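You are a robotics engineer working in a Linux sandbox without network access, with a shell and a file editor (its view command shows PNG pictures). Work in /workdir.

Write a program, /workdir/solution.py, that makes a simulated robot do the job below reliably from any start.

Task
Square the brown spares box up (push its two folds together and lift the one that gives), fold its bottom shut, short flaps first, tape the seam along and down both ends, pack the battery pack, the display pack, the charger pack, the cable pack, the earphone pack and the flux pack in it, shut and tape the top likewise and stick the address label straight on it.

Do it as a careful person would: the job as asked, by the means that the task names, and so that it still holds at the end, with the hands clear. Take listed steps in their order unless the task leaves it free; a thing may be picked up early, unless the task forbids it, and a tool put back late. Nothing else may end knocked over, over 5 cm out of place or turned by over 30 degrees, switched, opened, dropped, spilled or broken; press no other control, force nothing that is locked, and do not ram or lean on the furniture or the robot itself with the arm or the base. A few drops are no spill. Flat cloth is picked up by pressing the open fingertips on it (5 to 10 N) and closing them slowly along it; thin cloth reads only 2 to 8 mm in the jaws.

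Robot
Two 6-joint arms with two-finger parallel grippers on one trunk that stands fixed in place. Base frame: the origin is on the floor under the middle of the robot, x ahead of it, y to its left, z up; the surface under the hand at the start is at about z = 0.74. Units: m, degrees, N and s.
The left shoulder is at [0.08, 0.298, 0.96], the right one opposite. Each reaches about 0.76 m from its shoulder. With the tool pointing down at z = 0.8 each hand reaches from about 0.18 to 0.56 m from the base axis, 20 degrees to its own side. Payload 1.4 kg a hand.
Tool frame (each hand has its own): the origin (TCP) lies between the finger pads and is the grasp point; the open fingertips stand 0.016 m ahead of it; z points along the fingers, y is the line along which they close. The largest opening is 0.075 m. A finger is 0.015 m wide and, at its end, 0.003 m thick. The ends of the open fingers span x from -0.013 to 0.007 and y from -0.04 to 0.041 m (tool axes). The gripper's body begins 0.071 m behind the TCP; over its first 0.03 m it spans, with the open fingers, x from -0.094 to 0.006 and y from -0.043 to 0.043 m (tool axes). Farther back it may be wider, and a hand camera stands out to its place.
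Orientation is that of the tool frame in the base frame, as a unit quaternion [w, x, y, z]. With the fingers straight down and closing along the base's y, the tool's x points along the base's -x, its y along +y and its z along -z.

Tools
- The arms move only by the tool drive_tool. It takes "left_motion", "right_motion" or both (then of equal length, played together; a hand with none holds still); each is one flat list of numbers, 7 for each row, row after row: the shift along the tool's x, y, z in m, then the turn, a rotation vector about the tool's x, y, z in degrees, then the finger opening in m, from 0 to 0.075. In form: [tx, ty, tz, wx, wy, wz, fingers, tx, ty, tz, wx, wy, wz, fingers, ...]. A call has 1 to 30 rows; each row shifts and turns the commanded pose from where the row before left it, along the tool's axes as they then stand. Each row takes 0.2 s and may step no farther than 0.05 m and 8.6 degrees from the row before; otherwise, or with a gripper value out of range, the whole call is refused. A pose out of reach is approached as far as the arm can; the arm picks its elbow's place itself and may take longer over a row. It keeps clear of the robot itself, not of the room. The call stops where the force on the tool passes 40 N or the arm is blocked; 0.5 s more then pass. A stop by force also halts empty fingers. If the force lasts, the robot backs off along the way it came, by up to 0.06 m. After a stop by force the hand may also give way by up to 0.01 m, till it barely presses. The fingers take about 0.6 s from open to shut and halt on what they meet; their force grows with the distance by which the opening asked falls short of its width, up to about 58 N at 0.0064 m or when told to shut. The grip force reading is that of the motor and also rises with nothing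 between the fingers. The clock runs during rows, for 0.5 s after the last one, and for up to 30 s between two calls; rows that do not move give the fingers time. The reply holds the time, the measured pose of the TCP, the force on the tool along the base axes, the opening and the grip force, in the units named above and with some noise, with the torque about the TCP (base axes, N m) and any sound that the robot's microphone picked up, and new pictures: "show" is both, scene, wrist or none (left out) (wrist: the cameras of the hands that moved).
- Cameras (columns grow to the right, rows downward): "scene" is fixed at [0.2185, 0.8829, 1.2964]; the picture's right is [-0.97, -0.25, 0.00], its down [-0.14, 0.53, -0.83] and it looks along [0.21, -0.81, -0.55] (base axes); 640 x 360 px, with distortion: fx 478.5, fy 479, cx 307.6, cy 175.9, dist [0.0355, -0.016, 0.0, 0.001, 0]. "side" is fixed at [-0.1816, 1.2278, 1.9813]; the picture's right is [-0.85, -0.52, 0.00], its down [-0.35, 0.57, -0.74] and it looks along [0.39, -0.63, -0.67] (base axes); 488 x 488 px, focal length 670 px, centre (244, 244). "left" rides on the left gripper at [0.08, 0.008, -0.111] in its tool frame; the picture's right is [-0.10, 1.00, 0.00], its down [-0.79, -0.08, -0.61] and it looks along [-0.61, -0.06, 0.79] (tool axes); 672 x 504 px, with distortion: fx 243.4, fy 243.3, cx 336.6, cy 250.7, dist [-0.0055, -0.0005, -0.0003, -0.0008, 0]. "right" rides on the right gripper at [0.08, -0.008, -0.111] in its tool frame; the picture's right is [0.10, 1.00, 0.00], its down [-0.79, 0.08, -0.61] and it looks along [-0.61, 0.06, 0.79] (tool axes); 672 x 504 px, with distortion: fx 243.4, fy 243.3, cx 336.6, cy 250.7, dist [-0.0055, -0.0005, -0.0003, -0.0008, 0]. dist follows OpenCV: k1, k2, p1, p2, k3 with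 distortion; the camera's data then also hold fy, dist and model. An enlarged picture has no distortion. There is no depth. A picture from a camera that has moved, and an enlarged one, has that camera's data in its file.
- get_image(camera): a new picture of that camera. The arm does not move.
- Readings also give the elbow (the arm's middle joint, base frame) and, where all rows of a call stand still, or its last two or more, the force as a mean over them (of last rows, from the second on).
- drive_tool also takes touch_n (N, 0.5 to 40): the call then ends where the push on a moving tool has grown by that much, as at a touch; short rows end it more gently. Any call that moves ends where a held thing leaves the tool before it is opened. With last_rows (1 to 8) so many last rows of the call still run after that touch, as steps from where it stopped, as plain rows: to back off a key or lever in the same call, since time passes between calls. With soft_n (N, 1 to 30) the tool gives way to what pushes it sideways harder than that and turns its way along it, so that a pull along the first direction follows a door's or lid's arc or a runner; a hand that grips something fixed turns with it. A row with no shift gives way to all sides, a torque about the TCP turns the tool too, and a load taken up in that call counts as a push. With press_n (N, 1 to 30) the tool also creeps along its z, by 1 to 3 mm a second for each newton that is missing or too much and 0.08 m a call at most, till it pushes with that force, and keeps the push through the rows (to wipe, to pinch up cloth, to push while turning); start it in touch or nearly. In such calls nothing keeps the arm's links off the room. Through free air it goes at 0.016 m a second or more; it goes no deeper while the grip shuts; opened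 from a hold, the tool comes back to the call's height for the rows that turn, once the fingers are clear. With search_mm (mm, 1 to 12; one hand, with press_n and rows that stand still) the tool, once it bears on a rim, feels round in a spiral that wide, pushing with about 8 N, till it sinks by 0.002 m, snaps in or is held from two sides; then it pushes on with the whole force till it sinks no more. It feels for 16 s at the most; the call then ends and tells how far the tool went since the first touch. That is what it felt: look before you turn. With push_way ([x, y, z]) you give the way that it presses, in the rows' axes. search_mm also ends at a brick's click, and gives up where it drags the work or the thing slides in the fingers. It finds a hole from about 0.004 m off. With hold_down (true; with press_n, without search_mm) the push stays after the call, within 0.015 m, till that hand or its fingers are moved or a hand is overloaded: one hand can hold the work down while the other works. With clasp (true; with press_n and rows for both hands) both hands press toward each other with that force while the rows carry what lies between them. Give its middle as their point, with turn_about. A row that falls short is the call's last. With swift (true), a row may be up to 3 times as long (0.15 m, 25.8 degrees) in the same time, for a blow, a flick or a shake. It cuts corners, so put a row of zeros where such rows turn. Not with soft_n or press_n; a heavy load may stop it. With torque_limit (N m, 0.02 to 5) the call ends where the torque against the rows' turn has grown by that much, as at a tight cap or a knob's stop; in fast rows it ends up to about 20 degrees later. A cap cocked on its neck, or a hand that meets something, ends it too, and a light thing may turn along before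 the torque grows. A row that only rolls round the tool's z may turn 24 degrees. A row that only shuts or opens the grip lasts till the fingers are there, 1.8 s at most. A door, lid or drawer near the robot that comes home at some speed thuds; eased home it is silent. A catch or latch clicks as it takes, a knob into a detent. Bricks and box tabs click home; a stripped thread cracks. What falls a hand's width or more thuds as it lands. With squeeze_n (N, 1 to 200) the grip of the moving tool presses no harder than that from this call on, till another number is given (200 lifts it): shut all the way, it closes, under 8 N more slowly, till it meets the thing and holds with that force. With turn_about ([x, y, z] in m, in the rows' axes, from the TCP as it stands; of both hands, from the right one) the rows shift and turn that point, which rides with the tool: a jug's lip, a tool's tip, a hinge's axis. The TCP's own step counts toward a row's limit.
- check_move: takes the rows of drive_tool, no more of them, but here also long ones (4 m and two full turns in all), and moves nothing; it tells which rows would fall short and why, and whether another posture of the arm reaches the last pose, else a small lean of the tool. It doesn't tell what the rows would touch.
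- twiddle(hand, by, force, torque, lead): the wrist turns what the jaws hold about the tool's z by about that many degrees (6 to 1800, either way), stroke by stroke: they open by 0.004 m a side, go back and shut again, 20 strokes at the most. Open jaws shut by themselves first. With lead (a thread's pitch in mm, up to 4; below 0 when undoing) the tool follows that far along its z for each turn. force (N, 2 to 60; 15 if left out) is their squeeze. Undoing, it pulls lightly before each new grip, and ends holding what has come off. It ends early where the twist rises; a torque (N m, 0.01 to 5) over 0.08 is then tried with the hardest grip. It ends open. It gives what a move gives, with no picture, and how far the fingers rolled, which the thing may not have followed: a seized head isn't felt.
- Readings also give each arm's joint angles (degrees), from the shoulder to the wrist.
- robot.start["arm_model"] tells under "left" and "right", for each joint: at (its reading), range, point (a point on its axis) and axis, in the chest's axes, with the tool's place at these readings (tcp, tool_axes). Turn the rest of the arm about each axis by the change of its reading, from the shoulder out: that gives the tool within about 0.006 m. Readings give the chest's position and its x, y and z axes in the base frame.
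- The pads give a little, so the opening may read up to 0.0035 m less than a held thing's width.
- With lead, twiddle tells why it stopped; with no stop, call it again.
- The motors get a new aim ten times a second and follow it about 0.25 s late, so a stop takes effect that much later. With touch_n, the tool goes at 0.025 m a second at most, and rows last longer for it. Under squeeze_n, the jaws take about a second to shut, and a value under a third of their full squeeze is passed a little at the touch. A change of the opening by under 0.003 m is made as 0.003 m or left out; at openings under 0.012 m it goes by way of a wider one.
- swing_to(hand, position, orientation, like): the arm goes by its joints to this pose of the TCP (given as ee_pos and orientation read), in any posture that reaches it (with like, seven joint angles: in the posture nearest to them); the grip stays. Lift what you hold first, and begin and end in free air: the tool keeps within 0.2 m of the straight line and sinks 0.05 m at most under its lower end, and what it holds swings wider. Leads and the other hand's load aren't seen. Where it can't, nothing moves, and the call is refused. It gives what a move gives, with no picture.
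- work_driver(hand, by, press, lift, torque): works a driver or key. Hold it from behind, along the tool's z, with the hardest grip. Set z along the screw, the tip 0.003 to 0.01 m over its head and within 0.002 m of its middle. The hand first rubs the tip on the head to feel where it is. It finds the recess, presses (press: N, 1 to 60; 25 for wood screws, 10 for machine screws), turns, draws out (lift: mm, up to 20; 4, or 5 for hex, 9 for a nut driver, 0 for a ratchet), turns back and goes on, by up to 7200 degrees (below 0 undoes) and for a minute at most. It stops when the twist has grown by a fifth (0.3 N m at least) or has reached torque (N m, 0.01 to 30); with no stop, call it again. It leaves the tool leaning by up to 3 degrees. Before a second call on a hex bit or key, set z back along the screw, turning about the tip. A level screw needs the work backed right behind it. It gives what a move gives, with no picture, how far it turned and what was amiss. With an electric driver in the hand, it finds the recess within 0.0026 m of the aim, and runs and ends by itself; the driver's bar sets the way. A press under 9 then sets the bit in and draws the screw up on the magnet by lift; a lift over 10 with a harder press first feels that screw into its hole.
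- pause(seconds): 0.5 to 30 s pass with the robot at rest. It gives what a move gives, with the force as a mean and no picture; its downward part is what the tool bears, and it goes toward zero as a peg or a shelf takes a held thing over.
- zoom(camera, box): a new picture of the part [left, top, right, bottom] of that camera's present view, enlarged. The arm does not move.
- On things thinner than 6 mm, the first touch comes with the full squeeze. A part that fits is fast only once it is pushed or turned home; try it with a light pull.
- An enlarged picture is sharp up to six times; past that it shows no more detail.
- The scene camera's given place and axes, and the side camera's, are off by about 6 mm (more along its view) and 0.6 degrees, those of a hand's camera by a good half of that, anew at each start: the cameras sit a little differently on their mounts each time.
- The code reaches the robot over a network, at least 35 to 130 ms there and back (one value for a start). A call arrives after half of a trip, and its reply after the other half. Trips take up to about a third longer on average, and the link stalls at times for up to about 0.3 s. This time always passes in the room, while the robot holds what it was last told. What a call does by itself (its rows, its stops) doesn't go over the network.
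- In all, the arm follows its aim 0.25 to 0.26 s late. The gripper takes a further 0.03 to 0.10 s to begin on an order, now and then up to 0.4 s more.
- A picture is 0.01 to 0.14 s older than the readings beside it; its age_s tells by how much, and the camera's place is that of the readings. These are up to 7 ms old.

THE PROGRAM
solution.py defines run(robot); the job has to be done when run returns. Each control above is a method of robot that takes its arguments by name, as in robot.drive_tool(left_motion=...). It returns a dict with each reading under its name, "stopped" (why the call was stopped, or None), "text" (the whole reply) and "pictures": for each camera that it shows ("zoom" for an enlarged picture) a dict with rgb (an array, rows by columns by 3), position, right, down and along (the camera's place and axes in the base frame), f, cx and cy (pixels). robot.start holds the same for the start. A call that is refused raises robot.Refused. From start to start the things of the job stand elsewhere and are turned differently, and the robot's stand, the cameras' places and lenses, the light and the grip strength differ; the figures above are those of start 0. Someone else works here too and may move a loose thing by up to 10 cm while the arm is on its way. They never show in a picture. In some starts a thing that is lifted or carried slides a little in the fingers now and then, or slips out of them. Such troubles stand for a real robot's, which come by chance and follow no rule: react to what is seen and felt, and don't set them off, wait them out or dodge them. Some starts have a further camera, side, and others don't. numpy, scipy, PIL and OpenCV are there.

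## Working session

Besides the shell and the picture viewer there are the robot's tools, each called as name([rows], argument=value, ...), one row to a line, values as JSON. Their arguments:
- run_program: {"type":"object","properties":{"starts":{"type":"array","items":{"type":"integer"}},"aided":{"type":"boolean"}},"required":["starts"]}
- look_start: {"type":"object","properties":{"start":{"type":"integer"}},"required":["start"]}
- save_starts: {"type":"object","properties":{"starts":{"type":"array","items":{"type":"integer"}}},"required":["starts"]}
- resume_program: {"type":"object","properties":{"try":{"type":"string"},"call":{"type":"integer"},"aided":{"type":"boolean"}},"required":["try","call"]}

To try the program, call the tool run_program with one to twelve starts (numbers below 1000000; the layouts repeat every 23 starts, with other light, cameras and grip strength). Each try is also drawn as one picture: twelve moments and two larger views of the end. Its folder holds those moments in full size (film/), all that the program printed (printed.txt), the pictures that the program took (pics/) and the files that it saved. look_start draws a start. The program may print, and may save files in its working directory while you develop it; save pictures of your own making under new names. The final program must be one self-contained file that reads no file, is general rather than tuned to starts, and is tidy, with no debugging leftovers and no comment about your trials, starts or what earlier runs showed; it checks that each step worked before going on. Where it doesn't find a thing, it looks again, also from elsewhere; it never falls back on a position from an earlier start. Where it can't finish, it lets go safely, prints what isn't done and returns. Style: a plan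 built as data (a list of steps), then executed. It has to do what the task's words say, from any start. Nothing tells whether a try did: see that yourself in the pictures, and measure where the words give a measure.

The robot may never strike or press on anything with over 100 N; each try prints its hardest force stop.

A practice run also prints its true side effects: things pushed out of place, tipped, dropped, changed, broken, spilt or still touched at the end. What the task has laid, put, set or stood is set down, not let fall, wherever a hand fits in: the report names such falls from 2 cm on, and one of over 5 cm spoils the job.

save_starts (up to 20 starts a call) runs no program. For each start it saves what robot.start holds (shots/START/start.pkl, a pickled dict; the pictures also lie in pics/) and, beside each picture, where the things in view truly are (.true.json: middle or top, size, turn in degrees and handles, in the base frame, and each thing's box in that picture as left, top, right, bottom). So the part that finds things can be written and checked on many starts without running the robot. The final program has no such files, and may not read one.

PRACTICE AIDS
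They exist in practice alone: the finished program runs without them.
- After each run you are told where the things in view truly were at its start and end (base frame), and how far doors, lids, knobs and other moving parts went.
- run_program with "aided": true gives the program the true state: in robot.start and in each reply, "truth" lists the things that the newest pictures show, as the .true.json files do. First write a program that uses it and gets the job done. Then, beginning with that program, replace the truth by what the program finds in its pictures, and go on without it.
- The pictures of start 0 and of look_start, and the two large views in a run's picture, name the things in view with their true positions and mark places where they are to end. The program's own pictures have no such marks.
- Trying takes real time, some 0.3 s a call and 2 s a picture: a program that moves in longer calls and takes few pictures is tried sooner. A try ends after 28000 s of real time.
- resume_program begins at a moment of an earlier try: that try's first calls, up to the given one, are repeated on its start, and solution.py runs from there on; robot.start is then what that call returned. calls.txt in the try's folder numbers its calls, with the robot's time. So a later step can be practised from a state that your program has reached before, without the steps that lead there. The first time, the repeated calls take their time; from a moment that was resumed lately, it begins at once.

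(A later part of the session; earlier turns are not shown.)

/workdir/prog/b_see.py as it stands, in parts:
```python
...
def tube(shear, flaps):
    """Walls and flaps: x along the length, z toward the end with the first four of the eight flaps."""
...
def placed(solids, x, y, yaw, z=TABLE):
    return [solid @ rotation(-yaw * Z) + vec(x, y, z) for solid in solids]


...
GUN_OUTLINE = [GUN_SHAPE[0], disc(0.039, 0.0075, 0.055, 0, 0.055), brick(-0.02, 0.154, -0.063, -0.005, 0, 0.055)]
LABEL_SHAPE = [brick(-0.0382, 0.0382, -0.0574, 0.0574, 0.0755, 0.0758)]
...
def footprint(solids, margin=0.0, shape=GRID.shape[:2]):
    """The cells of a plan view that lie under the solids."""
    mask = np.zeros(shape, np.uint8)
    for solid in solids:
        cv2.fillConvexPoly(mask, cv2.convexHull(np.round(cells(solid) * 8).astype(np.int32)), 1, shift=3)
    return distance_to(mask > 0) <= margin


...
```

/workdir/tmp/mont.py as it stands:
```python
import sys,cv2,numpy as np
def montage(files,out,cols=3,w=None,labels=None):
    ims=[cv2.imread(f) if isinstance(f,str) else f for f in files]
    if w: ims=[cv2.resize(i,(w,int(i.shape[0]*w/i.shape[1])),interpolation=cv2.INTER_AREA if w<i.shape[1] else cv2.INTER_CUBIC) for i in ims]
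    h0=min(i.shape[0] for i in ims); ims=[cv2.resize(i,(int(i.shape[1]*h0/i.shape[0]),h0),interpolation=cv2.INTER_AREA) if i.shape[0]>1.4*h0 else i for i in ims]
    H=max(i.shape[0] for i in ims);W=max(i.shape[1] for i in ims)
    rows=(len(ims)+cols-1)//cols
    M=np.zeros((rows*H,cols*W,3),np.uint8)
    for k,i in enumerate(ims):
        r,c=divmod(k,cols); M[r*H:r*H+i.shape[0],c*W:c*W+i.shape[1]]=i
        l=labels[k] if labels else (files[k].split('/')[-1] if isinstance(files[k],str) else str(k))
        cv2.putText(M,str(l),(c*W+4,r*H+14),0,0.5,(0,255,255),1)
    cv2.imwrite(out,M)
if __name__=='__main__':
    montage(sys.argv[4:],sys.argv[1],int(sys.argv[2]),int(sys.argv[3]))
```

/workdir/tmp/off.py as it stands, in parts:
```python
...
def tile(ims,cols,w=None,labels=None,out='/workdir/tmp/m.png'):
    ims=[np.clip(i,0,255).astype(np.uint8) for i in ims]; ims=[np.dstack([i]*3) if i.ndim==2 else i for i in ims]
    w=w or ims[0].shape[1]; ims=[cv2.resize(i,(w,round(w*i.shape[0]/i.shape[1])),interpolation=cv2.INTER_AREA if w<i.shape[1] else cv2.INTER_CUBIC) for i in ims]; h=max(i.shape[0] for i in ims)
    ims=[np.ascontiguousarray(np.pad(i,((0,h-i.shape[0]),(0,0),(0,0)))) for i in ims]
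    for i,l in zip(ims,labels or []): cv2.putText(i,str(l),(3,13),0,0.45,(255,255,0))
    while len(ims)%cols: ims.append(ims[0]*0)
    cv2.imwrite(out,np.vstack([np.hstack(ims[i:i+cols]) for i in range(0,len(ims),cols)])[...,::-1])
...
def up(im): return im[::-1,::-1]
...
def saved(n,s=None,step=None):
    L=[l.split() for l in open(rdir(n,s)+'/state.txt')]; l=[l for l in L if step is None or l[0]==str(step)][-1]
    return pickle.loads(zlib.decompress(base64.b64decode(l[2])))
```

```bash
cd /workdir && cat tmp/off.py tmp/p.py tmp/m.py
```

```text
"""offline access to the program and to a run's pictures"""
import glob,pickle,os,sys,json,time
exec(''.join(open(f).read() for f in sorted(glob.glob('/workdir/prog/?_*.py'))))
np.set_printoptions(suppress=True,precision=4,linewidth=200)
def log(*a): print(*[np.round(x,4) if isinstance(x,(float,np.ndarray)) else x for x in a])
def rdir(n,s=None): return sorted(glob.glob(f'/workdir/runs/{n:03d}_start{"*" if s is None else s}'))[0]
def raw(n,s=None):
    out=[]
    with open(rdir(n,s)+'/shots.pkl','rb') as f:
        while True:
            try: P=pickle.load(f)
            except EOFError: return out
            out.append(P)
def rgb(P): return cv2.imdecode(P['jpg'],1)
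def views(n,s=None,sel=lambda P:True,errors_from=-1):
    R=raw(n,s); arms={'left':Arm('left',1),'right':Arm('right',-1)}; out=[]
    for P in R:
        if P['cam'] in arms and not P['zoom'] and sel(P):
            a=arms[P['cam']]; a.__dict__.update(P["arms"][a.name]); a.errors=np.r_[a.errors,np.zeros(18-len(a.errors))]; v=View(a,dict(P,rgb=rgb(P))); v.n=P['n']; v.truth={t['name'].replace('brown spares ',''):t for t in P['truth'] or []}; out.append(v)
    for a in arms.values(): a.__dict__.update(R[errors_from]["arms"][a.name]); a.errors=np.r_[a.errors,np.zeros(18-len(a.errors))]
    for v in out: v.locate()
    return out
def truth(V):
    T={}
    for v in V: T.update(v.truth)
    return T
def tile(ims,cols,w=None,labels=None,out='/workdir/tmp/m.png'):
    ims=[np.clip(i,0,255).astype(np.uint8) for i in ims]; ims=[np.dstack([i]*3) if i.ndim==2 else i for i in ims]
    w=w or ims[0].shape[1]; ims=[cv2.resize(i,(w,round(w*i.shape[0]/i.shape[1])),interpolation=cv2.INTER_AREA if w<i.shape[1] else cv2.INTER_CUBIC) for i in ims]; h=max(i.shape[0] for i in ims)
    ims=[np.ascontiguousarray(np.pad(i,((0,h-i.shape[0]),(0,0),(0,0)))) for i in ims]
    for i,l in zip(ims,labels or []): cv2.putText(i,str(l),(3,13),0,0.45,(255,255,0))
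    while len(ims)%cols: ims.append(ims[0]*0)
    cv2.imwrite(out,np.vstack([np.hstack(ims[i:i+cols]) for i in range(0,len(ims),cols)])[...,::-1])
def draw(v,solids,im=None,col=(0,255,0)):
    im=np.ascontiguousarray(np.clip(v.rgb,0,255).astype(np.uint8)) if im is None else im
    for s in solids:
        p=v.project(np.asarray(s)); cv2.polylines(im,[np.round(cv2.convexHull(np.clip(p,-3000,3000).astype(np.float32))*8).astype(np.int32)],True,col,1,cv2.LINE_AA,3)
    return im
def up(im): return im[::-1,::-1]
if os.path.exists('/workdir/tmp/m.png'): os.remove('/workdir/tmp/m.png')
import warnings; warnings.simplefilter('ignore')
def mosaic(V,z,res=0.003,x=(0.1,0.9),y=(-0.62,0.68)):
    G=np.stack(np.meshgrid(np.arange(*x,res),np.arange(*y,res),z,indexing='ij'),-1)[:,:,0]; S=[]
    for v in V:
        im,ok=v.spread_out(v.rgb,G); ok&=np.linalg.norm(G-v.place,axis=2)<3*(v.place[2]-z); ok&=(G-v.place)@v.axes[:,2]>0.05
        S.append(np.where(ok[...,None],im,np.nan))
    im=np.clip(up(np.nan_to_num(np.nanmedian(S,0))),0,255).astype(np.uint8).copy()
    for a in np.arange(np.ceil(x[0]*10)/10,x[1],0.1): cv2.putText(im,f'-{a:.1f}',(0,int((x[1]-a)/res)+3),0,0.33,(255,0,0))
    for a in np.arange(np.ceil(y[0]*10)/10,y[1],0.1): cv2.putText(im,f'|{a:.1f}',(int((y[1]-a)/res)-1,im.shape[0]-4),0,0.33,(255,0,0))
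    return im
SURVEYS=[(60,s) for s in (0,1,2,4,5,6,8,9,10,11)]
def crop(v,p,half,im=None,size=110):
    c=v.project(np.array(p,float)); r=half*243/max((p-v.place)@v.axes[:,2],0.02)
    M=np.array([[size/2/r,0,size/2-c[0]*size/2/r],[0,size/2/r,size/2-c[1]*size/2/r]])
    return cv2.warpAffine(np.clip(v.rgb if im is None else im,0,255).astype(np.uint8),M,(size,size),flags=cv2.INTER_CUBIC)
def sees(v,p): return sample(v.clear,v.project(np.array(p,float))[None,None])[0,0]>0 and (p-v.place)@v.axes[:,2]>0.05

exec(open('/workdir/tmp/lay.py').read().split("\n",1)[1].split("if __name__")[0].replace('def truth','def truth0').replace('V(','vec(').replace('az(','heading('))
def survey(r,s):
    V=views(r,s)[:30]; T={**truth0(s),**truth(V)}; t=T['box']; u=heading(t['yaw']); w=cross(Z,u); c=vec(*t['centre'])+0.075*u
    for v in V: v.arm.cast=np.zeros(3)
    P=np.array([[c+a*u+b*w+0.008*Z for a in np.linspace(-.15,.15,4) for b in np.linspace(-.09,.09,4)]]); balance(V,lambda v:v.tints_at(P),CARD_TINT); return V,T
import base64,zlib
def saved(n,s=None,step=None):
    L=[l.split() for l in open(rdir(n,s)+'/state.txt')]; l=[l for l in L if step is None or l[0]==str(step)][-1]
    return pickle.loads(zlib.decompress(base64.b64decode(l[2])))
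#!/usr/bin/env python3
"""p.py RUN[:START] cols width [a:b | index | cam | n=a-b]"""
exec(open('/workdir/tmp/off.py').read())
r=sys.argv[1].split(':'); R=raw(int(r[0]),r[1] if len(r)>1 else None); S=R
for s in sys.argv[4:]:
    if s.startswith('n='): a,b=s[2:].split('-'); S=[P for P in S if int(a)<=P['n']<=int(b)]
    elif ':' in s: S=S[slice(*[int(x) if x else None for x in s.split(':')])]
    elif s[0].isdigit(): S=[P for P in S if P['n'] in map(int,s.split(','))]
    elif s=='zoom': S=[P for P in S if P['zoom']]
    else: S=[P for P in S if P['cam'] in s.split(',')]
print(len(R),len(S)); tile([rgb(P) for P in S],int(sys.argv[2]),int(sys.argv[3]),[f"{P['n']} {P['cam']}" for P in S])
#!/usr/bin/env python3
"""m.py RUN cols width [indices|all|name filters]: montage of a run's pictures (after the start's)"""
import sys,glob,os
sys.path.insert(0,'/workdir/tmp')
from mont import montage
if os.path.exists('tmp/m.png'): os.remove('tmp/m.png')
run=sys.argv[1]
runs=sorted(glob.glob('runs/*'),key=lambda r:int(r.split('/')[1].split('_')[0]))
d=runs[int(run)] if run.startswith('-') else [r for r in runs if int(r.split('/')[1].split('_')[0])==int(run)][0]
F=[f for f in sorted(glob.glob(d+'/pics/*.png')) if not os.path.basename(f).startswith('000')]
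sel=sys.argv[4:]
if sel and sel[0]=='film': 
    F=sorted(glob.glob(d+'/film/*.png')); sel=sel[1:]
elif sel and sel[0]=='own':
    F=sorted(f for f in glob.glob(d+'/*.png')+glob.glob(d+'/*.jpg') if 'film' not in f); sel=sel[1:]
out=[]
for s in sel or ['all']:
    if s=='all': out+=F
    elif ':' in s: a,b=s.split(':'); out+=F[int(a) if a else None:int(b) if b else None]
    elif s.lstrip('-').isdigit(): out.append(F[int(s)])
    else: out+=[f for f in F if s in os.path.basename(f)]
print(d,len(F),len(out))
montage(out,'tmp/m.png',int(sys.argv[2]),int(sys.argv[3]),[f'{F.index(f)}:{os.path.basename(f)[:-4]}' for f in out])
```

```bash
cd /workdir && cat exp/h.py && ls exp src
```

```text
def look(b,pic=False):
    b.T={k:v for k,v in b.T.items() if not k.startswith('box')}; b.call('get_image',camera='side'); T=dict(b.T); boxrep(b); b.T={**T,**b.T}
    t=b.T.get('box inside')
    if t: print('   inside',t['top'],t['yaw'])
def tip(b,h): p,R=b.pose(h); return p+R@TIP
def boxpose(b,hinge=0.909):
    t=b.T['box inside']; c=V(*t['top']); c[2]=hinge; u=az(t['yaw']); u*=-np.sign(u[1]); return c,u,cross(Z,u)
def clasp(b,m,u,gap,F=0,**k):
    v=cross(Z,u); H=lambda s: frame(s*u*0.6-0.75*Z+0.33*v,-v)
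    b.move(left=(*tipP(m-(0.1135+gap)*u,H(1)),0),right=(*tipP(m+(0.1135+gap)*u,H(-1)),0),push=dict(left=(TIP,F*u),right=(TIP,-F*u)),**k)
GF=grasp(0,-0.05,True); RT=GF[1].T@(ROLLER-GF[0])
def gunrep(b,tag,c,u,cam='scene'):
    v=cross(Z,u); m,M=b.pose('right'); Rg=M@GF[1].T; r=m+M@RT-c
    old=b.T.pop('red tape gun',None); b.call('get_image',camera=cam); t=b.T.get('red tape gun'); s=''
    if t:
        hd=V(*t['handles'][0]); g=V(*t['centre']); pc=m+Rg@(-GF[0]); ph=m+Rg@(V(-0.094,-0.018,0)-GF[0])
        s=f" centre err {((g-pc)@np.column_stack([u,v,Z])*1000).round()} handle err {((hd-ph)@np.column_stack([u,v,Z])*1000).round()}"
    F=V(*b.last['right_force']); bx=b.T['box']; 
    print(f"[{b.n}] {tag} roller uvz={(V(r@u,r@v,r[2])*1000).round()} n={np.degrees(np.arctan2(-Rg[2,1],-Rg[2,0])):.0f} Fuvz={V(F@u,F@v,F[2]).round(0)}{s} box {bx['centre']} {bx['yaw']} {bx['tilt']}",' '.join(f"{k[4].upper()}={t['now']:.0f}" for k,t in b.T.items() if k.startswith(('box front','box back')) and 'flap' in k and t['now']>5))
def lookat(b,h,cam,target,half=0.1,roll=0):
    """places the camera at cam, with the target in the clear upper part of the view"""
    a=unit(target-cam); side=unit(cross(Z,a)); 
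    z=rot(side,-62)@a; R=frame(z,-cross(z,side)); 
    if R[2,0]>0: R=frame(z,cross(z,side))
    p=cam-R@V(0.08,0,-0.111); q,m=ik(h,p,R); print('lookat',q.round(),round(m)); b.swing(**{h:q}); b.zoom(h,target,half)
def compliance(h,q,point):
    J=np.array([torques(h,q,point,e) for e in np.eye(3)]); return np.radians(J/STIFF@J.T)
class Roll:
    """closed-loop roller: place along the path and sideways held by an adapted force, a set force along the normal"""
    def __init__(s,b,c,u): s.b=b; s.c=c; s.u=u; s.v=cross(Z,u); s.T=0; s.S=0; s.log=[]
    def at(s):
        m,M=s.b.pose('right'); r=m+M@RT-s.c; return V(r@s.u,r@s.v,r[2])
    def world(s,a): return a[0]*s.u+a[1]*s.v+a[2]*Z
    def step(s,p,a,n,N,gain=0.6,free=False,rows=1):
        """p: place (u,v,z); a: the normal's angle, 0 first wall, 90 top, 180 last wall"""
        b=s.b; nr=V(cosd(a),0,sind(a)); t=V(-sind(a),0,cosd(a)); p=np.array(p,float)
        if not free: p=p+nr*np.clip((s.at()-p)@nr,-0.012,0.012)
        F=s.world(-N*nr+s.T*t+s.S*Y)
        b.play(dict(right=[(*tool(GF,s.c+s.world(p),gunR(-s.u,n)),0,(RT,F))]*rows))
        e=p-s.at(); e-=nr*(e@nr); dF=np.linalg.solve(compliance('right',b.want['right'],RT),s.world(e))
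        Fm=V(*b.last['right_force'])+V(0,0,3.6); snd=[l[7:] for l in b.last['text'].split('\n') if l.startswith('heard')]
        print(f"{b.n} a={a:.0f} n={n:.0f} at={(s.at()*1000).round()} e={e@t*1000:.0f},{e[1]*1000:.0f} N={N:.1f} T={s.T:.1f} S={s.S:.1f} Fn={Fm@s.world(nr):.0f} Ft={Fm@s.world(t):.0f}",*snd)
        s.T+=gain*dF@s.world(t); s.S+=gain*dF@s.v
        return e@t
def fit(h,t,z,x,need=8):
    """tool pose with the tips at t, leaned forward as far as the wrist needs it"""
    e=unit((t-V(0.06,0.3*SIDE[h],0))*V(1,1,0)); best=None
    for lean in np.arange(0,0.8,0.04):
        R=frame(unit(z)+lean*e,x); m=ik(h,*tipP(t,R))[1]
        if m>=need: return tipP(t,R)
        if best is None or m>best[0]: best=m,R
    return tipP(t,best[1])
def clasp(b,m,u,gap,F=0,**k):
    v=cross(Z,u)
    b.move(left=(*fit('left',m-(0.1135+gap)*u,u*0.6-0.75*Z+0.2*v,-v),0),right=(*fit('right',m+(0.1135+gap)*u,-u*0.6-0.75*Z+0.2*v,-v),0),push=dict(left=(TIP,F*u),right=(TIP,-F*u)),**k)
def servo(b,F,gain=0.6,fmax=14,rows=1,tag='',**goals):
    b.play({h:[(t-R@o,R,g,(o,F[h]))]*rows for h,(t,R,g,o) in goals.items()}); s=''
    for h,(t,R,g,o) in goals.items():
        p,M=b.pose(h); e=t-(p+M@o); s+=f' {h[0]} e={(e@b.A*1000).round()} F={(F[h]@b.A).round(1)}'
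        f=F[h]+gain*np.linalg.solve(compliance(h,b.want[h],o),e); F[h]=f*min(1,fmax/np.linalg.norm(f))
    print(b.n,tag,s)
def put(t,R,g,o): return t-R@o,R,g
def point(b,h,o): p,M=b.pose(h); return p+M@o
def fold(b,c,w,H,R,g,o,beta,S,Rs,gs,os,r=0.055,half=0.075):
    """folds the flap on the side w of the box with hand H while S backs the other wall"""
    u=cross(w,Z); back=c-(half+0.002)*w-0.012*Z; f=1.5; fr=fu=0; Fs=np.zeros(3); phi=-6; shift=0
    off=lambda p: 0.002+(0.075-r)*np.tan(np.radians(max(beta-p,0)))
    for k in range(40):
        aim=min(phi+12,93); e=Z*cosd(aim)-w*sind(aim); n=w*cosd(aim)+Z*sind(aim)
        hinge=c+(half+shift)*w; t=hinge+r*e+off(aim)*n
        model=np.interp(aim,[0,10,50],[0,2,6]); F=-(f+model)*n+fr*e+fu*u
        b.play({H:[(t-R@o,R,g,(o,F))],S:[(back-Rs@os,Rs,gs,(os,Fs-w*(F@w)*0.85))]})
        es=back-point(b,S,os); shift=np.clip(-es@w,-0.02,0.02); d=point(b,H,o)-c-(half+shift)*w
        raw=np.degrees(np.arctan2(-d@w,d[2])); rad=np.hypot(d@w,d[2]); P=np.arange(-30,120.); last=phi
        phi=np.interp(raw,P-np.degrees(np.arctan2([off(p) for p in P],r)),P)
        er=(np.hypot(r,off(phi))-rad)*(Z*cosd(phi)-w*sind(phi))-u*(d@u)
        dF=0.6*np.linalg.solve(compliance(H,b.want[H],o),er); fr=np.clip(fr+dF@e,-4,4); fu=np.clip(fu+dF@u,-3,3)
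        f=np.clip(f+0.12*(8-(phi-last)),-3,8)
        Fs=Fs+0.4*np.linalg.solve(compliance(S,b.want[S],os),es); Fs=np.clip(Fs,-3,3)
        print(f'{b.n} phi={phi:.0f} r={rad*1000:.0f} u={d@u*1000:.0f} shift={shift*1000:.0f} f={f+model:.1f} fr={fr:.1f} Fs={(Fs@b.A).round(1)}')
        if k%4==3: boxrep(b)
        if phi>80 and phi-last<1.5: break
    b.call('pause',seconds=3); boxrep(b)
    t=point(b,H,o); b.move(**{H:put(t,R,g,o),S:put(back-0.02*w,Rs,gs,os)},n=2); b.move(**{H:put(t+0.075*Z,R,g,o)},step=0.015)
def holdA(b,c,u,at=-0.02,N=22):
    v=cross(Z,u); R=frame(u*sind(45)-Z*cosd(45),-u); t=c+at*u
    b.move(left=put(t+0.075*Z,R,0.07,TIP)); b.move(left=put(t+0.04*Z,R,0.07,TIP),step=0.012)
    F=np.zeros(3)
    for z,f,g in((0.03,2,0.07),(0.02,7,0.06),(0.01,12,0.05),(0,16,0.044),(0,N,0.044)):
        b.play(dict(left=[(*put(t+z*Z,R,g,TIP),(TIP,F-f*Z))]*2)); e=(t-tip(b,'left')); print(b.n,'hold',(e@b.A*1000).round(),end=''); e[2]=0
        F+=0.6*np.linalg.solve(compliance('left',b.want['left'],TIP),e); boxrep(b)
def pickgun(b,gun):
    H='right'; g=V(*gun['centre']); Rg=rot(Z,gun['yaw']); p,R=g+Rg@GF[0],Rg@GF[1]
    b.move(right=(V(0.34,-0.16,1.0),frame(-Z+0.4*X,-X),0.05))
    q=ik(H,p+0.1*Z,R)[0]; b.swing(right=q); b.move(right=(p+0.03*Z,R)); b.move(right=(p-0.002*Z,R),step=0.008); b.grip(H,0); b.rep('grip',[H])
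    b.load[H]=(4.8,V(0.08,0,0))
    b.move(right=(p+0.14*Z,R))
def holdB(b,c,u,at=-0.01,N=18):
    v=cross(Z,u); R=frame(u*0.45-Z-0.55*v,-u); t=c+at*u+0.058*v; p,M=b.goal('left')
    b.move(left=(p,M),n=2); b.move(left=(p+0.015*Z,M),n=1); b.move(left=put(t+0.015*Z,R,0,TIP)); b.move(left=put(t+0.002*Z,R,0,TIP),n=2)
    F=np.zeros(3)
    for f in (3,9,N):
        b.play(dict(left=[(*put(t,R,0,TIP),(TIP,F-f*Z))]*2)); e=(t-tip(b,'left')); print(b.n,'holdB',(e@b.A*1000).round()); e[2]=0
        F+=0.6*np.linalg.solve(compliance('left',b.want['left'],TIP),e)
def parkgun(b,gun):
    H='right'; g=V(*gun['centre']); Rg=rot(Z,gun['yaw']); p,R=g+Rg@GF[0],Rg@GF[1]
    b.swing(right=ik(H,p+0.16*Z,R)[0]); b.move(right=(p+0.03*Z,R)); b.rep('above',[H]); b.move(right=(p,R),step=0.006); b.load[H]=None; b.move(right=(p,R),n=3); b.rep('down',[H])
    b.grip(H,0.05); b.move(right=(p+0.1*Z,R)); b.swing(right=ik(H,V(0.34,-0.2,1.0),frame(-Z+0.4*X,-X))[0])
def shove(b,c0,yaw0,c1,yaw1,z,F=3):
    u=az(yaw0); m=V(*c0[:2],z)
    clasp(b,m+V(0,0,0.99-z),u,0.04); clasp(b,m,u,0.015); clasp(b,m,u,0,F,n=3)
    for k in np.linspace(0,1,int(abs(yaw1-yaw0)/8)+3)[1:]: clasp(b,V(*(c0[:2]+(c1[:2]-c0[:2])*k),z),az(yaw0+(yaw1-yaw0)*k),0,F,n=2)
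    m=V(*c1[:2],z); u=az(yaw1); clasp(b,m,u,0.02,n=3); return m,u
def yawof(u): return np.degrees(np.arctan2(u[1],u[0]))
def home(b,*hs): b.move(**{h:(V(0.33,0.24*SIDE[h],1.0),frame(-Z+0.4*X,-X)) for h in hs})
def pick(b,t,off=0.008,depth=0.009):
    c=V(*t['centre']); top=c+Z*t['size'][2]/2; e=unit((c-V(0.06,0.3,0))*V(1,1,0)); best=None
    for lean in range(0,45,3):
        for k in (90,-90):
            x=az(t['yaw']+k); R=frame(-Z*cosd(lean)+x*np.sign(x@e)*sind(lean),x); p=tipP(top+off*x-depth*Z,R)[0]; m=min(ik('left',p+dz*Z,R)[1] for dz in(0,0.04))
            if best is None or m>best[0]: best=m,p,R,lean
        if best[0]>5: break
    m,p,R,lean=best; print('pick',t['name'],round(m),lean); b.g['left']=0.07
    up=fit('left',p+0.2*Z,R[:,2],R[:,0]); b.swing(left=ik('left',*up)[0]); b.move(left=(p+0.035*Z,R)); b.move(left=(p,R),step=0.012); b.trim('left'); b.rep('at',['left'])
    b.grip('left',0,squeeze_n=14); b.move(left=(p+0.04*Z,R)); b.move(left=up); print('   held',b.last['left_grip_width'],b.last['left_grasp_force'])
def place(b,c,u,du,row,z,g):
    v=cross(Z,u); x=row*v; R=frame(-Z+0.16*x+0.0*u,x); t=V(*c[:2],0)+du*u; H='left'
    b.swing(left=ik(H,*fit(H,t+0.02*x+0.96*Z,R[:,2],x))[0]); b.move(left=fit(H,t+0.025*x+0.89*Z,R[:,2],x,4)); b.move(left=fit(H,t+0.04*x+0.85*Z,R[:,2],x,4),step=0.015); b.move(left=tipP(t+0.04*x+max(z,0.8)*Z,R),step=0.012); b.trim(H)
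    b.move(left=tipP(t+0.04*x+z*Z,R),step=0.008); b.rep('low',[H]); b.zoom('scene',c,0.16)
    b.grip(H,g+0.006); b.move(left=fit(H,t+0.04*x+0.85*Z,R[:,2],x,4),step=0.02); b.move(left=fit(H,t+0.025*x+0.96*Z,R[:,2],x))
def boxpose(b,hinge=0.909):
    t=b.T['box']; u=az(t['yaw']); u*=-np.sign(u[1]); v=cross(Z,u); f=V(*t['centre'])
    o=[V(*b.T[k]['centre']) for k in('box left wall','box back wall','box right wall') if k in b.T][0]
    c=f+0.0755*v*np.sign((o-f)@v); c[2]=hinge; return c,u,v
def place(b,c,u,du,row,t,floor):
    v=cross(Z,u); x=row*v; R=frame(-Z+0.16*x,x); m=V(*c[:2],0)+du*u; H='left'; w,l,h=t['size']; out=0.069-l/2+0.011; z=floor+h-0.008
    b.swing(left=ik(H,*fit(H,m+0.02*x+0.96*Z,R[:,2],x))[0]); b.move(left=fit(H,m+0.025*x+0.89*Z,R[:,2],x,4)); b.move(left=fit(H,m+(out-0.008)*x+0.85*Z,R[:,2],x,4),step=0.015); zz=min(z+0.028,max(z+0.004,0.80))
    b.move(left=tipP(m+(out-0.008)*x+zz*Z,R),step=0.012); b.trim(H); b.move(left=tipP(m+(out+0.004)*x+zz*Z,R),n=3)
    b.move(left=tipP(m+(out+0.001)*x+(z-0.002)*Z,R),step=0.008); b.rep('low',[H])
    b.grip(H,w+0.007); b.move(left=fit(H,m+(out-0.005)*x+0.85*Z,R[:,2],x,4),step=0.02); b.move(left=fit(H,m+0.025*x+0.96*Z,R[:,2],x))
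def shorts(b,c,u,top=150,roll=0):
    v=cross(Z,u)
    def F(s,phi,r,out=0,f=0):
        tilt=np.interp(phi,[90,150],[18,12]); t=c+s*u*(0.11+out-r*sind(phi))+Z*r*cosd(phi)+0.003*v; h='left' if s<0 else 'right'
        return (*fit(h,t,-Z*cosd(tilt)-s*u*sind(tilt)+0.25*v,-v*cosd(roll)+s*u*sind(roll),4),0,(TIP,-f*(s*u*cosd(phi)+Z*sind(phi))))
    both=lambda P:{h:[F(s,p,r,0,f) for p,r,f in P] for h,s in(('left',-1),('right',1))}
    b.move(left=F(-1,0,0.12,out=0.03)[:3],right=F(1,0,0.12,out=0.03)[:3]); b.move(left=F(-1,0,0.055,out=0.02)[:3],right=F(1,0,0.055,out=0.02)[:3])
    for a,e in((0,45),(45,90),(90,top-7)):
        b.play(both([(p,np.interp(p,[0,60,150],[0.055,0.052,0.044]),np.interp(p,[0,30,150],[2,7,7])) for p in np.arange(a,e,7.5)+7.5])); b.rep(e); look(b)
    b.call('pause',seconds=8); look(b); b.zoom('side',c,0.2)
    for P in(((145,0.048,3),(137,0.053,1),(130,0.058,0)),((120,0.064,0),(110,0.068,0),(100,0.068,0),(85,0.068,0),(60,0.06,0),(30,0.06,0))):
        b.play(both(P))
    b.move(left=F(-1,0,0.12,out=0.03)[:3],right=F(1,0,0.12,out=0.03)[:3]); look(b)
exp:
cal.py
e1.py
e10.py
e11.py
e12.py
e13.py
e14.py
e15.py
e16.py
e17.py
e18.py
e19.py
e2.py
e20.py
e21.py
e22.py
e23.py
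e24.py
e25.py
e26.py
e27.py
e28.py
e29.py
e3.py
e30.py
e31.py
e32.py
e33.py
e34.py
e35.py
e36.py
e4.py
e5.py
e6.py
e7.py
e8.py
e9.py
h.py

src:
base0.py
ctl0.py
kin.py
see0.py
```

```bash
cd /workdir && for f in e27 e29 e30 e35; do echo "#### $f"; cat exp/$f.py; done
```

```text
#### e27
def run(robot):
    b=B(robot); gun=dict(centre=[0.376,-0.291,0.769],yaw=-82)
    c,u,v=boxpose(b,0.915); b.A=np.column_stack([u,v,Z])
    b.move(right=(b.goal('right')[0]+0.08*Z-0.04*v,b.goal('right')[1]))
    pickgun(b,gun); holdA(b,c,u); look(b); b.zoom('left',c,0.1)
    c,u,v=boxpose(b,0.915); H='right'; d=-u
    P=lambda s,z,n: (*tool(GF,c+s*u+z*Z,gunR(d,n)),0)
    b.swing(right=ik(H,*P(0.19,0.0,0)[:2])[0]); b.move(right=P(0.145,-0.055,0),step=0.015); gunrep(b,'near',c,u)
    r=Roll(b,c,u)
    for s in (0.14,0.135,0.13): r.step((s,0,-0.055),0,0,0,free=True)
    for N in (2,4): r.step((0.12,0,-0.055),0,0,N,gain=0)
    b.zoom('scene',c+0.12*u-0.03*Z,0.09)
    r.T+=1
    for z in np.arange(-0.05,-0.009,0.004): r.step((0.12,0,z),0,0,np.interp(z,[-0.05,-0.015],[4,8]))
    gunrep(b,'',c,u); b.zoom('scene',c+0.12*u-0.03*Z,0.09); b.zoom('right',c+0.12*u-0.03*Z,0.09)
#### e29
def run(robot):
    b=B(robot); c,u,v=boxpose(b,0.915); b.A=np.column_stack([u,v,Z])
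    gunrep(b,'',c,u); print(b.last['clock']); b.call('get_image',camera='right')
    r=Roll(b,c,u)
    for s in (0.14,0.135,0.13): r.step((s,0,-0.055),0,0,0,free=True)
    for N in (2,4): r.step((0.12,0,-0.055),0,0,N,gain=0)
    r.T+=1
    for k,z in enumerate(np.arange(-0.05,-0.009,0.005)):
        r.step((0.12,0,z),0,0,5)
        if k%3==2: gunrep(b,'',c,u)
    r.step((0.118,0,-0.005),0,0,3); ue=r.at()[0]-0.012
    for z,a in ((0.002,0),(0.009,20),(0.014,45)): r.step((ue+0.012,0,z),a,0,1.5,free=True)
    gunrep(b,'',c,u); b.zoom('scene',c+0.1*u,0.07)
    for s in (0.006,0,-0.006): r.step((ue+s,0,0.014),90,0,1,free=True)
    for k,s in enumerate(np.arange(0.094,0.035,-0.008)): r.step((s,0,0.012),90,-k*0.5,min(3+k,5))
    gunrep(b,'',c,u); b.zoom('left',c+0.06*u,0.1); b.zoom('side',c+0.06*u,0.1); b.call('get_image',camera='right')
#### e30
def run(robot):
    b=B(robot); c,u,v=boxpose(b,0.915); b.A=np.column_stack([u,v,Z])
    r=Roll(b,c,u); r.T=0.3; r.S=-0.6; gunrep(b,'',c,u)
    holdB(b,c,u); gunrep(b,'B',c,u); r.T=0.6
    for s in np.arange(0.028,-0.1,-0.01): r.step((s,0,0.012),90,np.interp(s,[-0.095,0.03],[-57,-5]),5)
    gunrep(b,'',c,u); b.zoom('scene',c-0.08*u,0.1)
    for s,z,a,N in ((-0.102,0.011,90,3),(-0.11,0.012,90,1.5),(-0.118,0.011,110,1.5),(-0.125,0.005,150,1.5),(-0.126,-0.003,180,1.5)): r.step((s,0,z),a,-57,N,free=True)
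    b.zoom('scene',c-0.1*u,0.1)
    for k,z in enumerate(np.arange(-0.008,-0.06,-0.006)): r.step((-0.12,0,z),180,-57,min(3+k,5))
    gunrep(b,'',c,u); b.zoom('scene',c-0.1*u-0.03*Z,0.1)
    for n in (-52,-47,-42,-37,-32): r.step((-0.12,0,-0.057),180,n,5)
    gunrep(b,'',c,u); b.zoom('scene',c-0.1*u-0.03*Z,0.1)
#### e35
def run(robot):
    b=B(robot); look(b); c,u,v=boxpose(b,0.84); m,u=shove(b,c,yawof(u),V(0.44,-0.02,0),-33,0.80,F=5); clasp(b,m+0.2*Z,u,0.04); look(b)
    c,u,v=boxpose(b,0.839); b.A=np.column_stack([u,v,Z]); print(c,yawof(u))
    RR=frame(-Z+0.36*v,-v); oR=V(-0.01,0,0.016); RL=frame(u*sind(35)-Z*cosd(35),-u); oL=V(0,0.003*np.sign(RL[:,1]@-v),0.016)
    Rs=frame(-Z+0.9*v,-v); Ls=rot(u,-30)@RL
    b.move(left=put(c+0.11*v+0.13*Z,Ls,0,oL),right=put(c-0.105*v+0.13*Z,RR,0.06,oR))
    b.move(left=put(c+0.09*v-0.012*Z,Ls,0,oL),right=put(c-0.095*v+0.055*Z,RR,0.06,oR),step=0.02)
    fold(b,c,-v,'right',RR,0.06,oR,18,'left',Ls,0,oL); look(b); b.zoom('scene',c,0.17)
    c,u,v=boxpose(b,0.839)
    b.move(left=put(c+0.095*v+0.055*Z,RL,0,oL),right=put(c-0.105*v+0.06*Z,Rs,0.06,oR)); b.move(right=put(c-0.087*v-0.012*Z,Rs,0.06,oR),step=0.02)
    fold(b,c,v,'left',RL,0,oL,10,'right',Rs,0.06,oR); look(b); b.zoom('scene',c,0.17)
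```

```bash
cd /workdir && python3 tmp/m.py 48 2 672 right; ls runs | tail -30 | tr '\n' ' '; cat src/ctl0.py | grep -n "def gunR\|def grasp\|def tool\|ROLLER" -A3 | head -40
```

```text
runs/048_start12 12 2
058_start12 058_start20 058_start7 059_start20 059_start3 060_start0 060_start1 060_start10 060_start11 060_start2 060_start4 060_start5 060_start6 060_start8 060_start9 061_start14 061_start15 061_start17 061_start20 061_start21 061_start22 061_start3 061_start7 062_start20 062_start22 063_start22 064_start22 065_start22 066_start22 067_start22 119:ROLLER=V(0.1415,-0.0505,0)
120:def grasp(beta,gx=-0.07,flip=False):
121-    z=V(sind(beta),0,-cosd(beta)); x=V(-cosd(beta),0,-sind(beta))
122-    return V(gx,-0.018,-0.009),frame(z,-x if flip else x)
123:def gunR(d,n):
124-    gx=-Z*cosd(n)+d*sind(n); gy=-Z*sind(n)-d*cosd(n)
125-    return np.column_stack([gx,gy,cross(gx,gy)])
126:def tool(G,roller,Rg): return roller+Rg@(G[0]-ROLLER),Rg@G[1]
```

View /workdir/tmp/m.png

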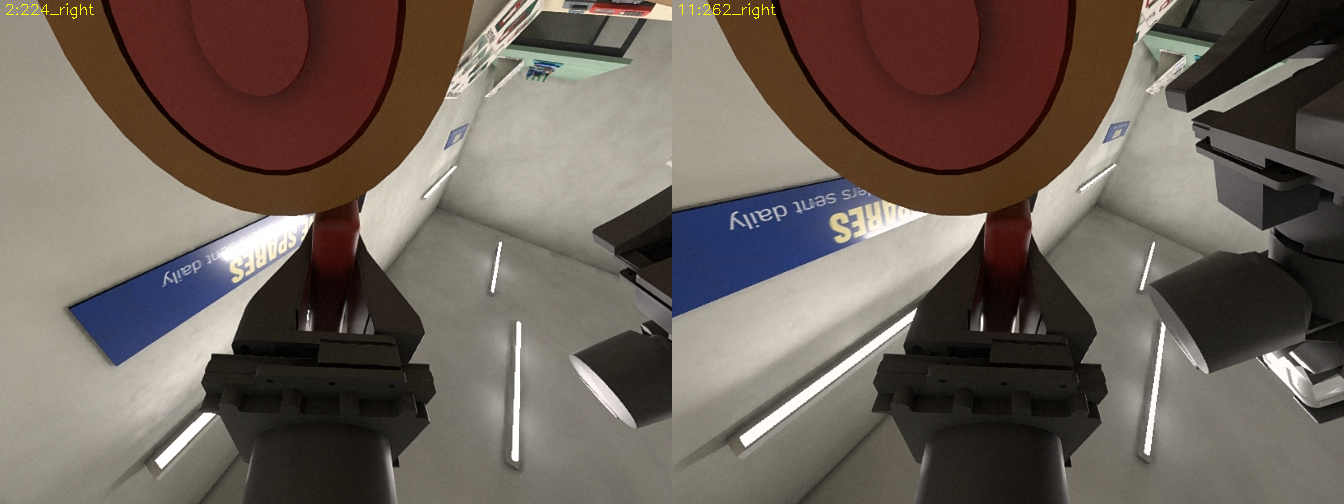

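```bash
cd /workdir && grep -l "grasp(" exp/*.py; for f in e19 e31 e32 e34; do echo "#### $f"; cat exp/$f.py; done; grep -n "grasp(" exp/e2[0-5].py | cut -c1-220
```

```text
exp/e17.py
exp/e18.py
exp/e19.py
exp/e3.py
exp/e4.py
exp/h.py
#### e19
def run(robot):
    b=B(robot); c,u,v=boxpose(b)
    def F(s,phi,r,out=0,f=0):
        tilt=np.interp(phi,[90,150],[18,10])
        R=frame(-Z*cosd(tilt)-s*u*sind(tilt)+0.36*v,-v)
        return (*tipP(c+s*u*(0.11+out-r*sind(phi))+Z*r*cosd(phi)+0.003*v,R),0,(TIP,-f*(s*u*cosd(phi)+Z*sind(phi))))
    both=lambda P:{h:[F(s,p,r,0,f) for p,r,f in P] for h,s in(('left',-1),('right',1))}
    for P in(((145,0.048,3),(137,0.053,1),(130,0.058,0)),((120,0.064,0),(110,0.068,0),(100,0.068,0),(85,0.068,0),(60,0.06,0),(30,0.06,0))):
        b.play(both(P)); b.rep(P[-1][0]); boxrep(b)
    b.move(left=F(-1,0,0.1,out=0.03)[:3],right=F(1,0,0.1,out=0.03)[:3]); look(b)
    H='right'
    c=V(0.489,-0.195,0.769); Rg=rot(Z,7)
    G=grasp(0,-0.05); p,R=c+Rg@G[0],Rg@G[1]
    b.move(right=(V(0.38,-0.24,0.96),frame(-Z+0.25*X,-X),0.06))
    b.move(right=(p+0.06*Z,R))
    b.move(right=(p-0.003*Z,R),step=0.01); b.grip(H,0); b.rep('grip',[H]); b.load[H]=(3.6,V(-0.08,0.02,0))
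    b.move(right=(p+0.12*Z,R),step=0.03,show='wrist'); print(b.T['red tape gun'])
    c=V(0.36,-0.30,0.769); Rg=rot(Z,-80); p,R=c+Rg@G[0],Rg@G[1]
    b.move(right=(p+0.12*Z,R),show='wrist'); print(b.T['red tape gun']); b.move(right=(p+0.025*Z,R),show='wrist'); print(b.T['red tape gun']); b.rep('hov',[H]); b.load[H]=None
    b.move(right=(p,R),step=0.006); b.rep('down',[H]); b.grip(H,0.06)
    b.move(right=(p+0.09*Z,R),show='wrist'); print(b.T['red tape gun'])
    b.move(right=(V(0.33,-0.27,0.92),frame(-Z+0.25*X,-X),0)); look(b)
#### e31
def run(robot):
    b=B(robot); c,u,v=boxpose(b,0.915); b.A=np.column_stack([u,v,Z]); gun=dict(centre=[0.376,-0.291,0.769],yaw=-82)
    P=lambda s,z,n: (*tool(GF,c+s*u+z*Z,gunR(-u,n)),0)
    b.move(right=P(-0.145,-0.055,-35),n=3); b.move(right=P(-0.145,0.04,-35)); b.zoom('scene',c-0.1*u-0.03*Z,0.1)
    p,M=b.goal('left'); b.move(left=(p,M),n=2); b.move(left=(p+0.04*Z,M)); b.move(left=(V(0.36,0.25,1.0),frame(-Z+0.4*X,-X)))
    b.move(right=P(0.1,0.06,-10)); parkgun(b,gun); look(b); print(b.T['red tape gun'])
    b.zoom('side',c,0.17); b.zoom('scene',c-0.03*Z,0.16); b.zoom('scene',V(0.85,0.05,0.88),0.2); b.zoom('side',V(0.85,0.05,0.88),0.25)
    c,u,v=boxpose(b,0.915); m,u=shove(b,c,np.degrees(np.arctan2(u[1],u[0])),V(0.42,0.0,0),-75,0.86); look(b)
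    c,u,v=boxpose(b,0.915); m=c-0.083*Z+0.018*v
    clasp(b,m,u,0.01); clasp(b,m,u,0,3.5,n=3); b.rep('clasp')
    clasp(b,m+0.03*Z,u,0,3.5,n=3); boxrep(b); clasp(b,m+0.07*Z,u,0,3.5,n=3); boxrep(b); b.call('pause',seconds=1.5); boxrep(b)
#### e32
def run(robot):
    b=B(robot); t=b.T['box']; u=az(t['yaw']); v=cross(Z,u); b.A=np.column_stack([u,v,Z])
    c=V(*t['centre']); m,u=shove(b,c,t['yaw'],V(0.36,-0.02,0),-75,0.8); look(b); t=b.T['box']; u=az(t['yaw']); v=cross(Z,u)
    m=V(*t['centre'][:2],0.74+0.062)+0.035*v
    clasp(b,m,u,0.01); clasp(b,m,u,0,3.5,n=3); b.trim('left','right'); b.rep('clasp')
    for z in (0.82,0.835,0.848,0.856):
        clasp(b,V(*m[:2],z),u,0,3.5,n=3); b.call('pause',seconds=0.5); print(z,tip(b,'left')[2].round(3),end=''); boxrep(b)
    m[2]=0.826; clasp(b,m,u,0,3.5,step=0.008); boxrep(b); clasp(b,m,u,0.02,n=3); look(b)
    c,u,v=boxpose(b,0.84); m,u=shove(b,c,yawof(u),V(0.41,-0.02,0),-36,0.79); clasp(b,m+0.2*Z,u,0.04); home(b,'left','right'); look(b)
    c,u,v=boxpose(b,0.84)
    for name,du,row,z in (('battery',-0.029,1,0.768),('display',0.029,1,0.768),('charger',-0.027,-1,0.772),('cable',0,1,0.792),('earphone',0.028,-1,0.772),('flux',0,-1,0.807)):
        t=b.T[name+' pack']; pick(b,t); place(b,c,u,du,row,z,t['size'][0]); b.call('get_image',camera='left'); look(b); c,u,v=boxpose(b,0.84)
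        t=b.T[name+' pack']; print('   ->',((V(*t['centre'])-c*V(1,1,0))@np.column_stack([u,v,Z])).round(3),t['yaw'],t['tilt'])
#### e34
def run(robot):
    b=B(robot)
    c,u,v=boxpose(b,0.84); m,u=shove(b,c,yawof(u),V(0.40,-0.03,0),-36,0.79); clasp(b,m+0.2*Z,u,0.04); home(b,'left','right'); look(b)
    c,u,v=boxpose(b,0.84)
    for name,du,row,z in (('battery',-0.057,1,0.748),('display',0.057,1,0.748),('charger',0,1,0.744),('cable',0,1,0.78),('earphone',0,-1,0.744)):
        t=b.T[name+' pack']; pick(b,t,off=0.011,depth=0.008); place(b,c,u,du,row,t,z); b.call('get_image',camera='left'); look(b); c,u,v=boxpose(b,0.84)
        t=b.T[name+' pack']; print('   ->',((V(*t['centre'])-c*V(1,1,0))@np.column_stack([u,v,Z])).round(3),t['yaw'],t['tilt'])
    home(b,'left'); m,u=shove(b,c,yawof(u),V(0.40,-0.02,0),-80,0.79,F=4); clasp(b,m+0.2*Z,u,0.04); look(b)
    c,u,v=boxpose(b,0.835); shorts(b,c,u,roll=10); b.call('get_image',camera='left')
```

```bash
cd /workdir && cat > tmp/q.py <<'E'
exec(open('/workdir/tmp/off.py').read())
ims=[];L=[]
for r,s in [(61,x) for x in (3,7,14,15,17,20,21,22)]:
    S=saved(r,s,2); j=S['job']; print(s,round(j['edge'],3),round(j['wall'],3),j['gun'].round(3),j['label'].round(3))
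    im=np.dstack([j['fixed']*120+60*j['table']]*3).astype(np.uint8)
    im[footprint(placed(GUN_OUTLINE,*j['gun']))]=(255,0,0); im[footprint(placed(LABEL_SHAPE,*j['label']))]=(255,255,255)
    im[footprint(placed(tube(90,[0]*8),max(0.41,j['edge']+0.13),0.02,-33))]=(200,150,0)
    ims.append(up(im)); L.append(s)
tile(ims,4,362,L)
E
python3 tmp/q.py; cat tmp/lay.py | head -20
```

```text
3 0.192 -0.531 [ 0.391 -0.293  2.871] [  0.506  -0.441 -89.529]
exec(open('/workdir/tmp/vis.py').read())
def truth(s):
    T={}
    for f in sorted(glob.glob(f'/workdir/shots/{s}/pics/*.true.json')):
        J=json.load(open(f)); J=J if isinstance(J,list) else J.get('things',J)
        for t in J: T[t['name'].replace('brown spares ','')]=t
    if 'box' not in T: t=T['box inside']; T['box']=dict(centre=list(V(*t['top'][:2],0.742)+0.042*cross(Z,az(t['yaw']))),yaw=t['yaw'])
    return T
if __name__=='__main__':
    S=300; tiles=[]
    for s in range(23):
        T=truth(s); im=np.full((230,390,3),255,np.uint8)
        px=lambda p:(int((0.7-p[1])*S),int(225-(p[0]-0.1)*S))
        def box(c,yaw,x0,x1,y0,y1,col,th=1):
            u=az(yaw);v=cross(Z,u);c=V(*c); P=[px(c+a*u+b*v) for a,b in((x0,y0),(x1,y0),(x1,y1),(x0,y1))]
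            cv2.polylines(im,[np.array(P)],True,col,1) if th>0 else cv2.fillPoly(im,[np.array(P)],col)
        for y in(0.3,-0.3): cv2.circle(im,px((0.06,y)),int(0.53*S),(210,210,210),1)
        t=T['box']; box(t['centre'],t['yaw'],-0.11,0.26,-0.123,0.123,(40,100,160)); box(t['centre'],t['yaw'],-0.11,0.11,-0.048,0.048,(40,100,160))
        for n,col in dict(battery=(200,60,0),display=(0,0,0),charger=(170,170,170),cable=(0,130,255),earphone=(0,160,0),flux=(160,0,160)).items():
            if n+' pack' in T: t=T[n+' pack']; a,b,_=t['size']; box(t['centre'],t['yaw'],-a/2,a/2,-b/2,b/2,col,-1)Traceback (most recent call last):
  File "/workdir/tmp/q.py", line 5, in <module>
    im=np.dstack([j['fixed']*120+60*j['table']]*3).astype(np.uint8)
                  ~^^^^^^^^^
KeyError: 'fixed'
```

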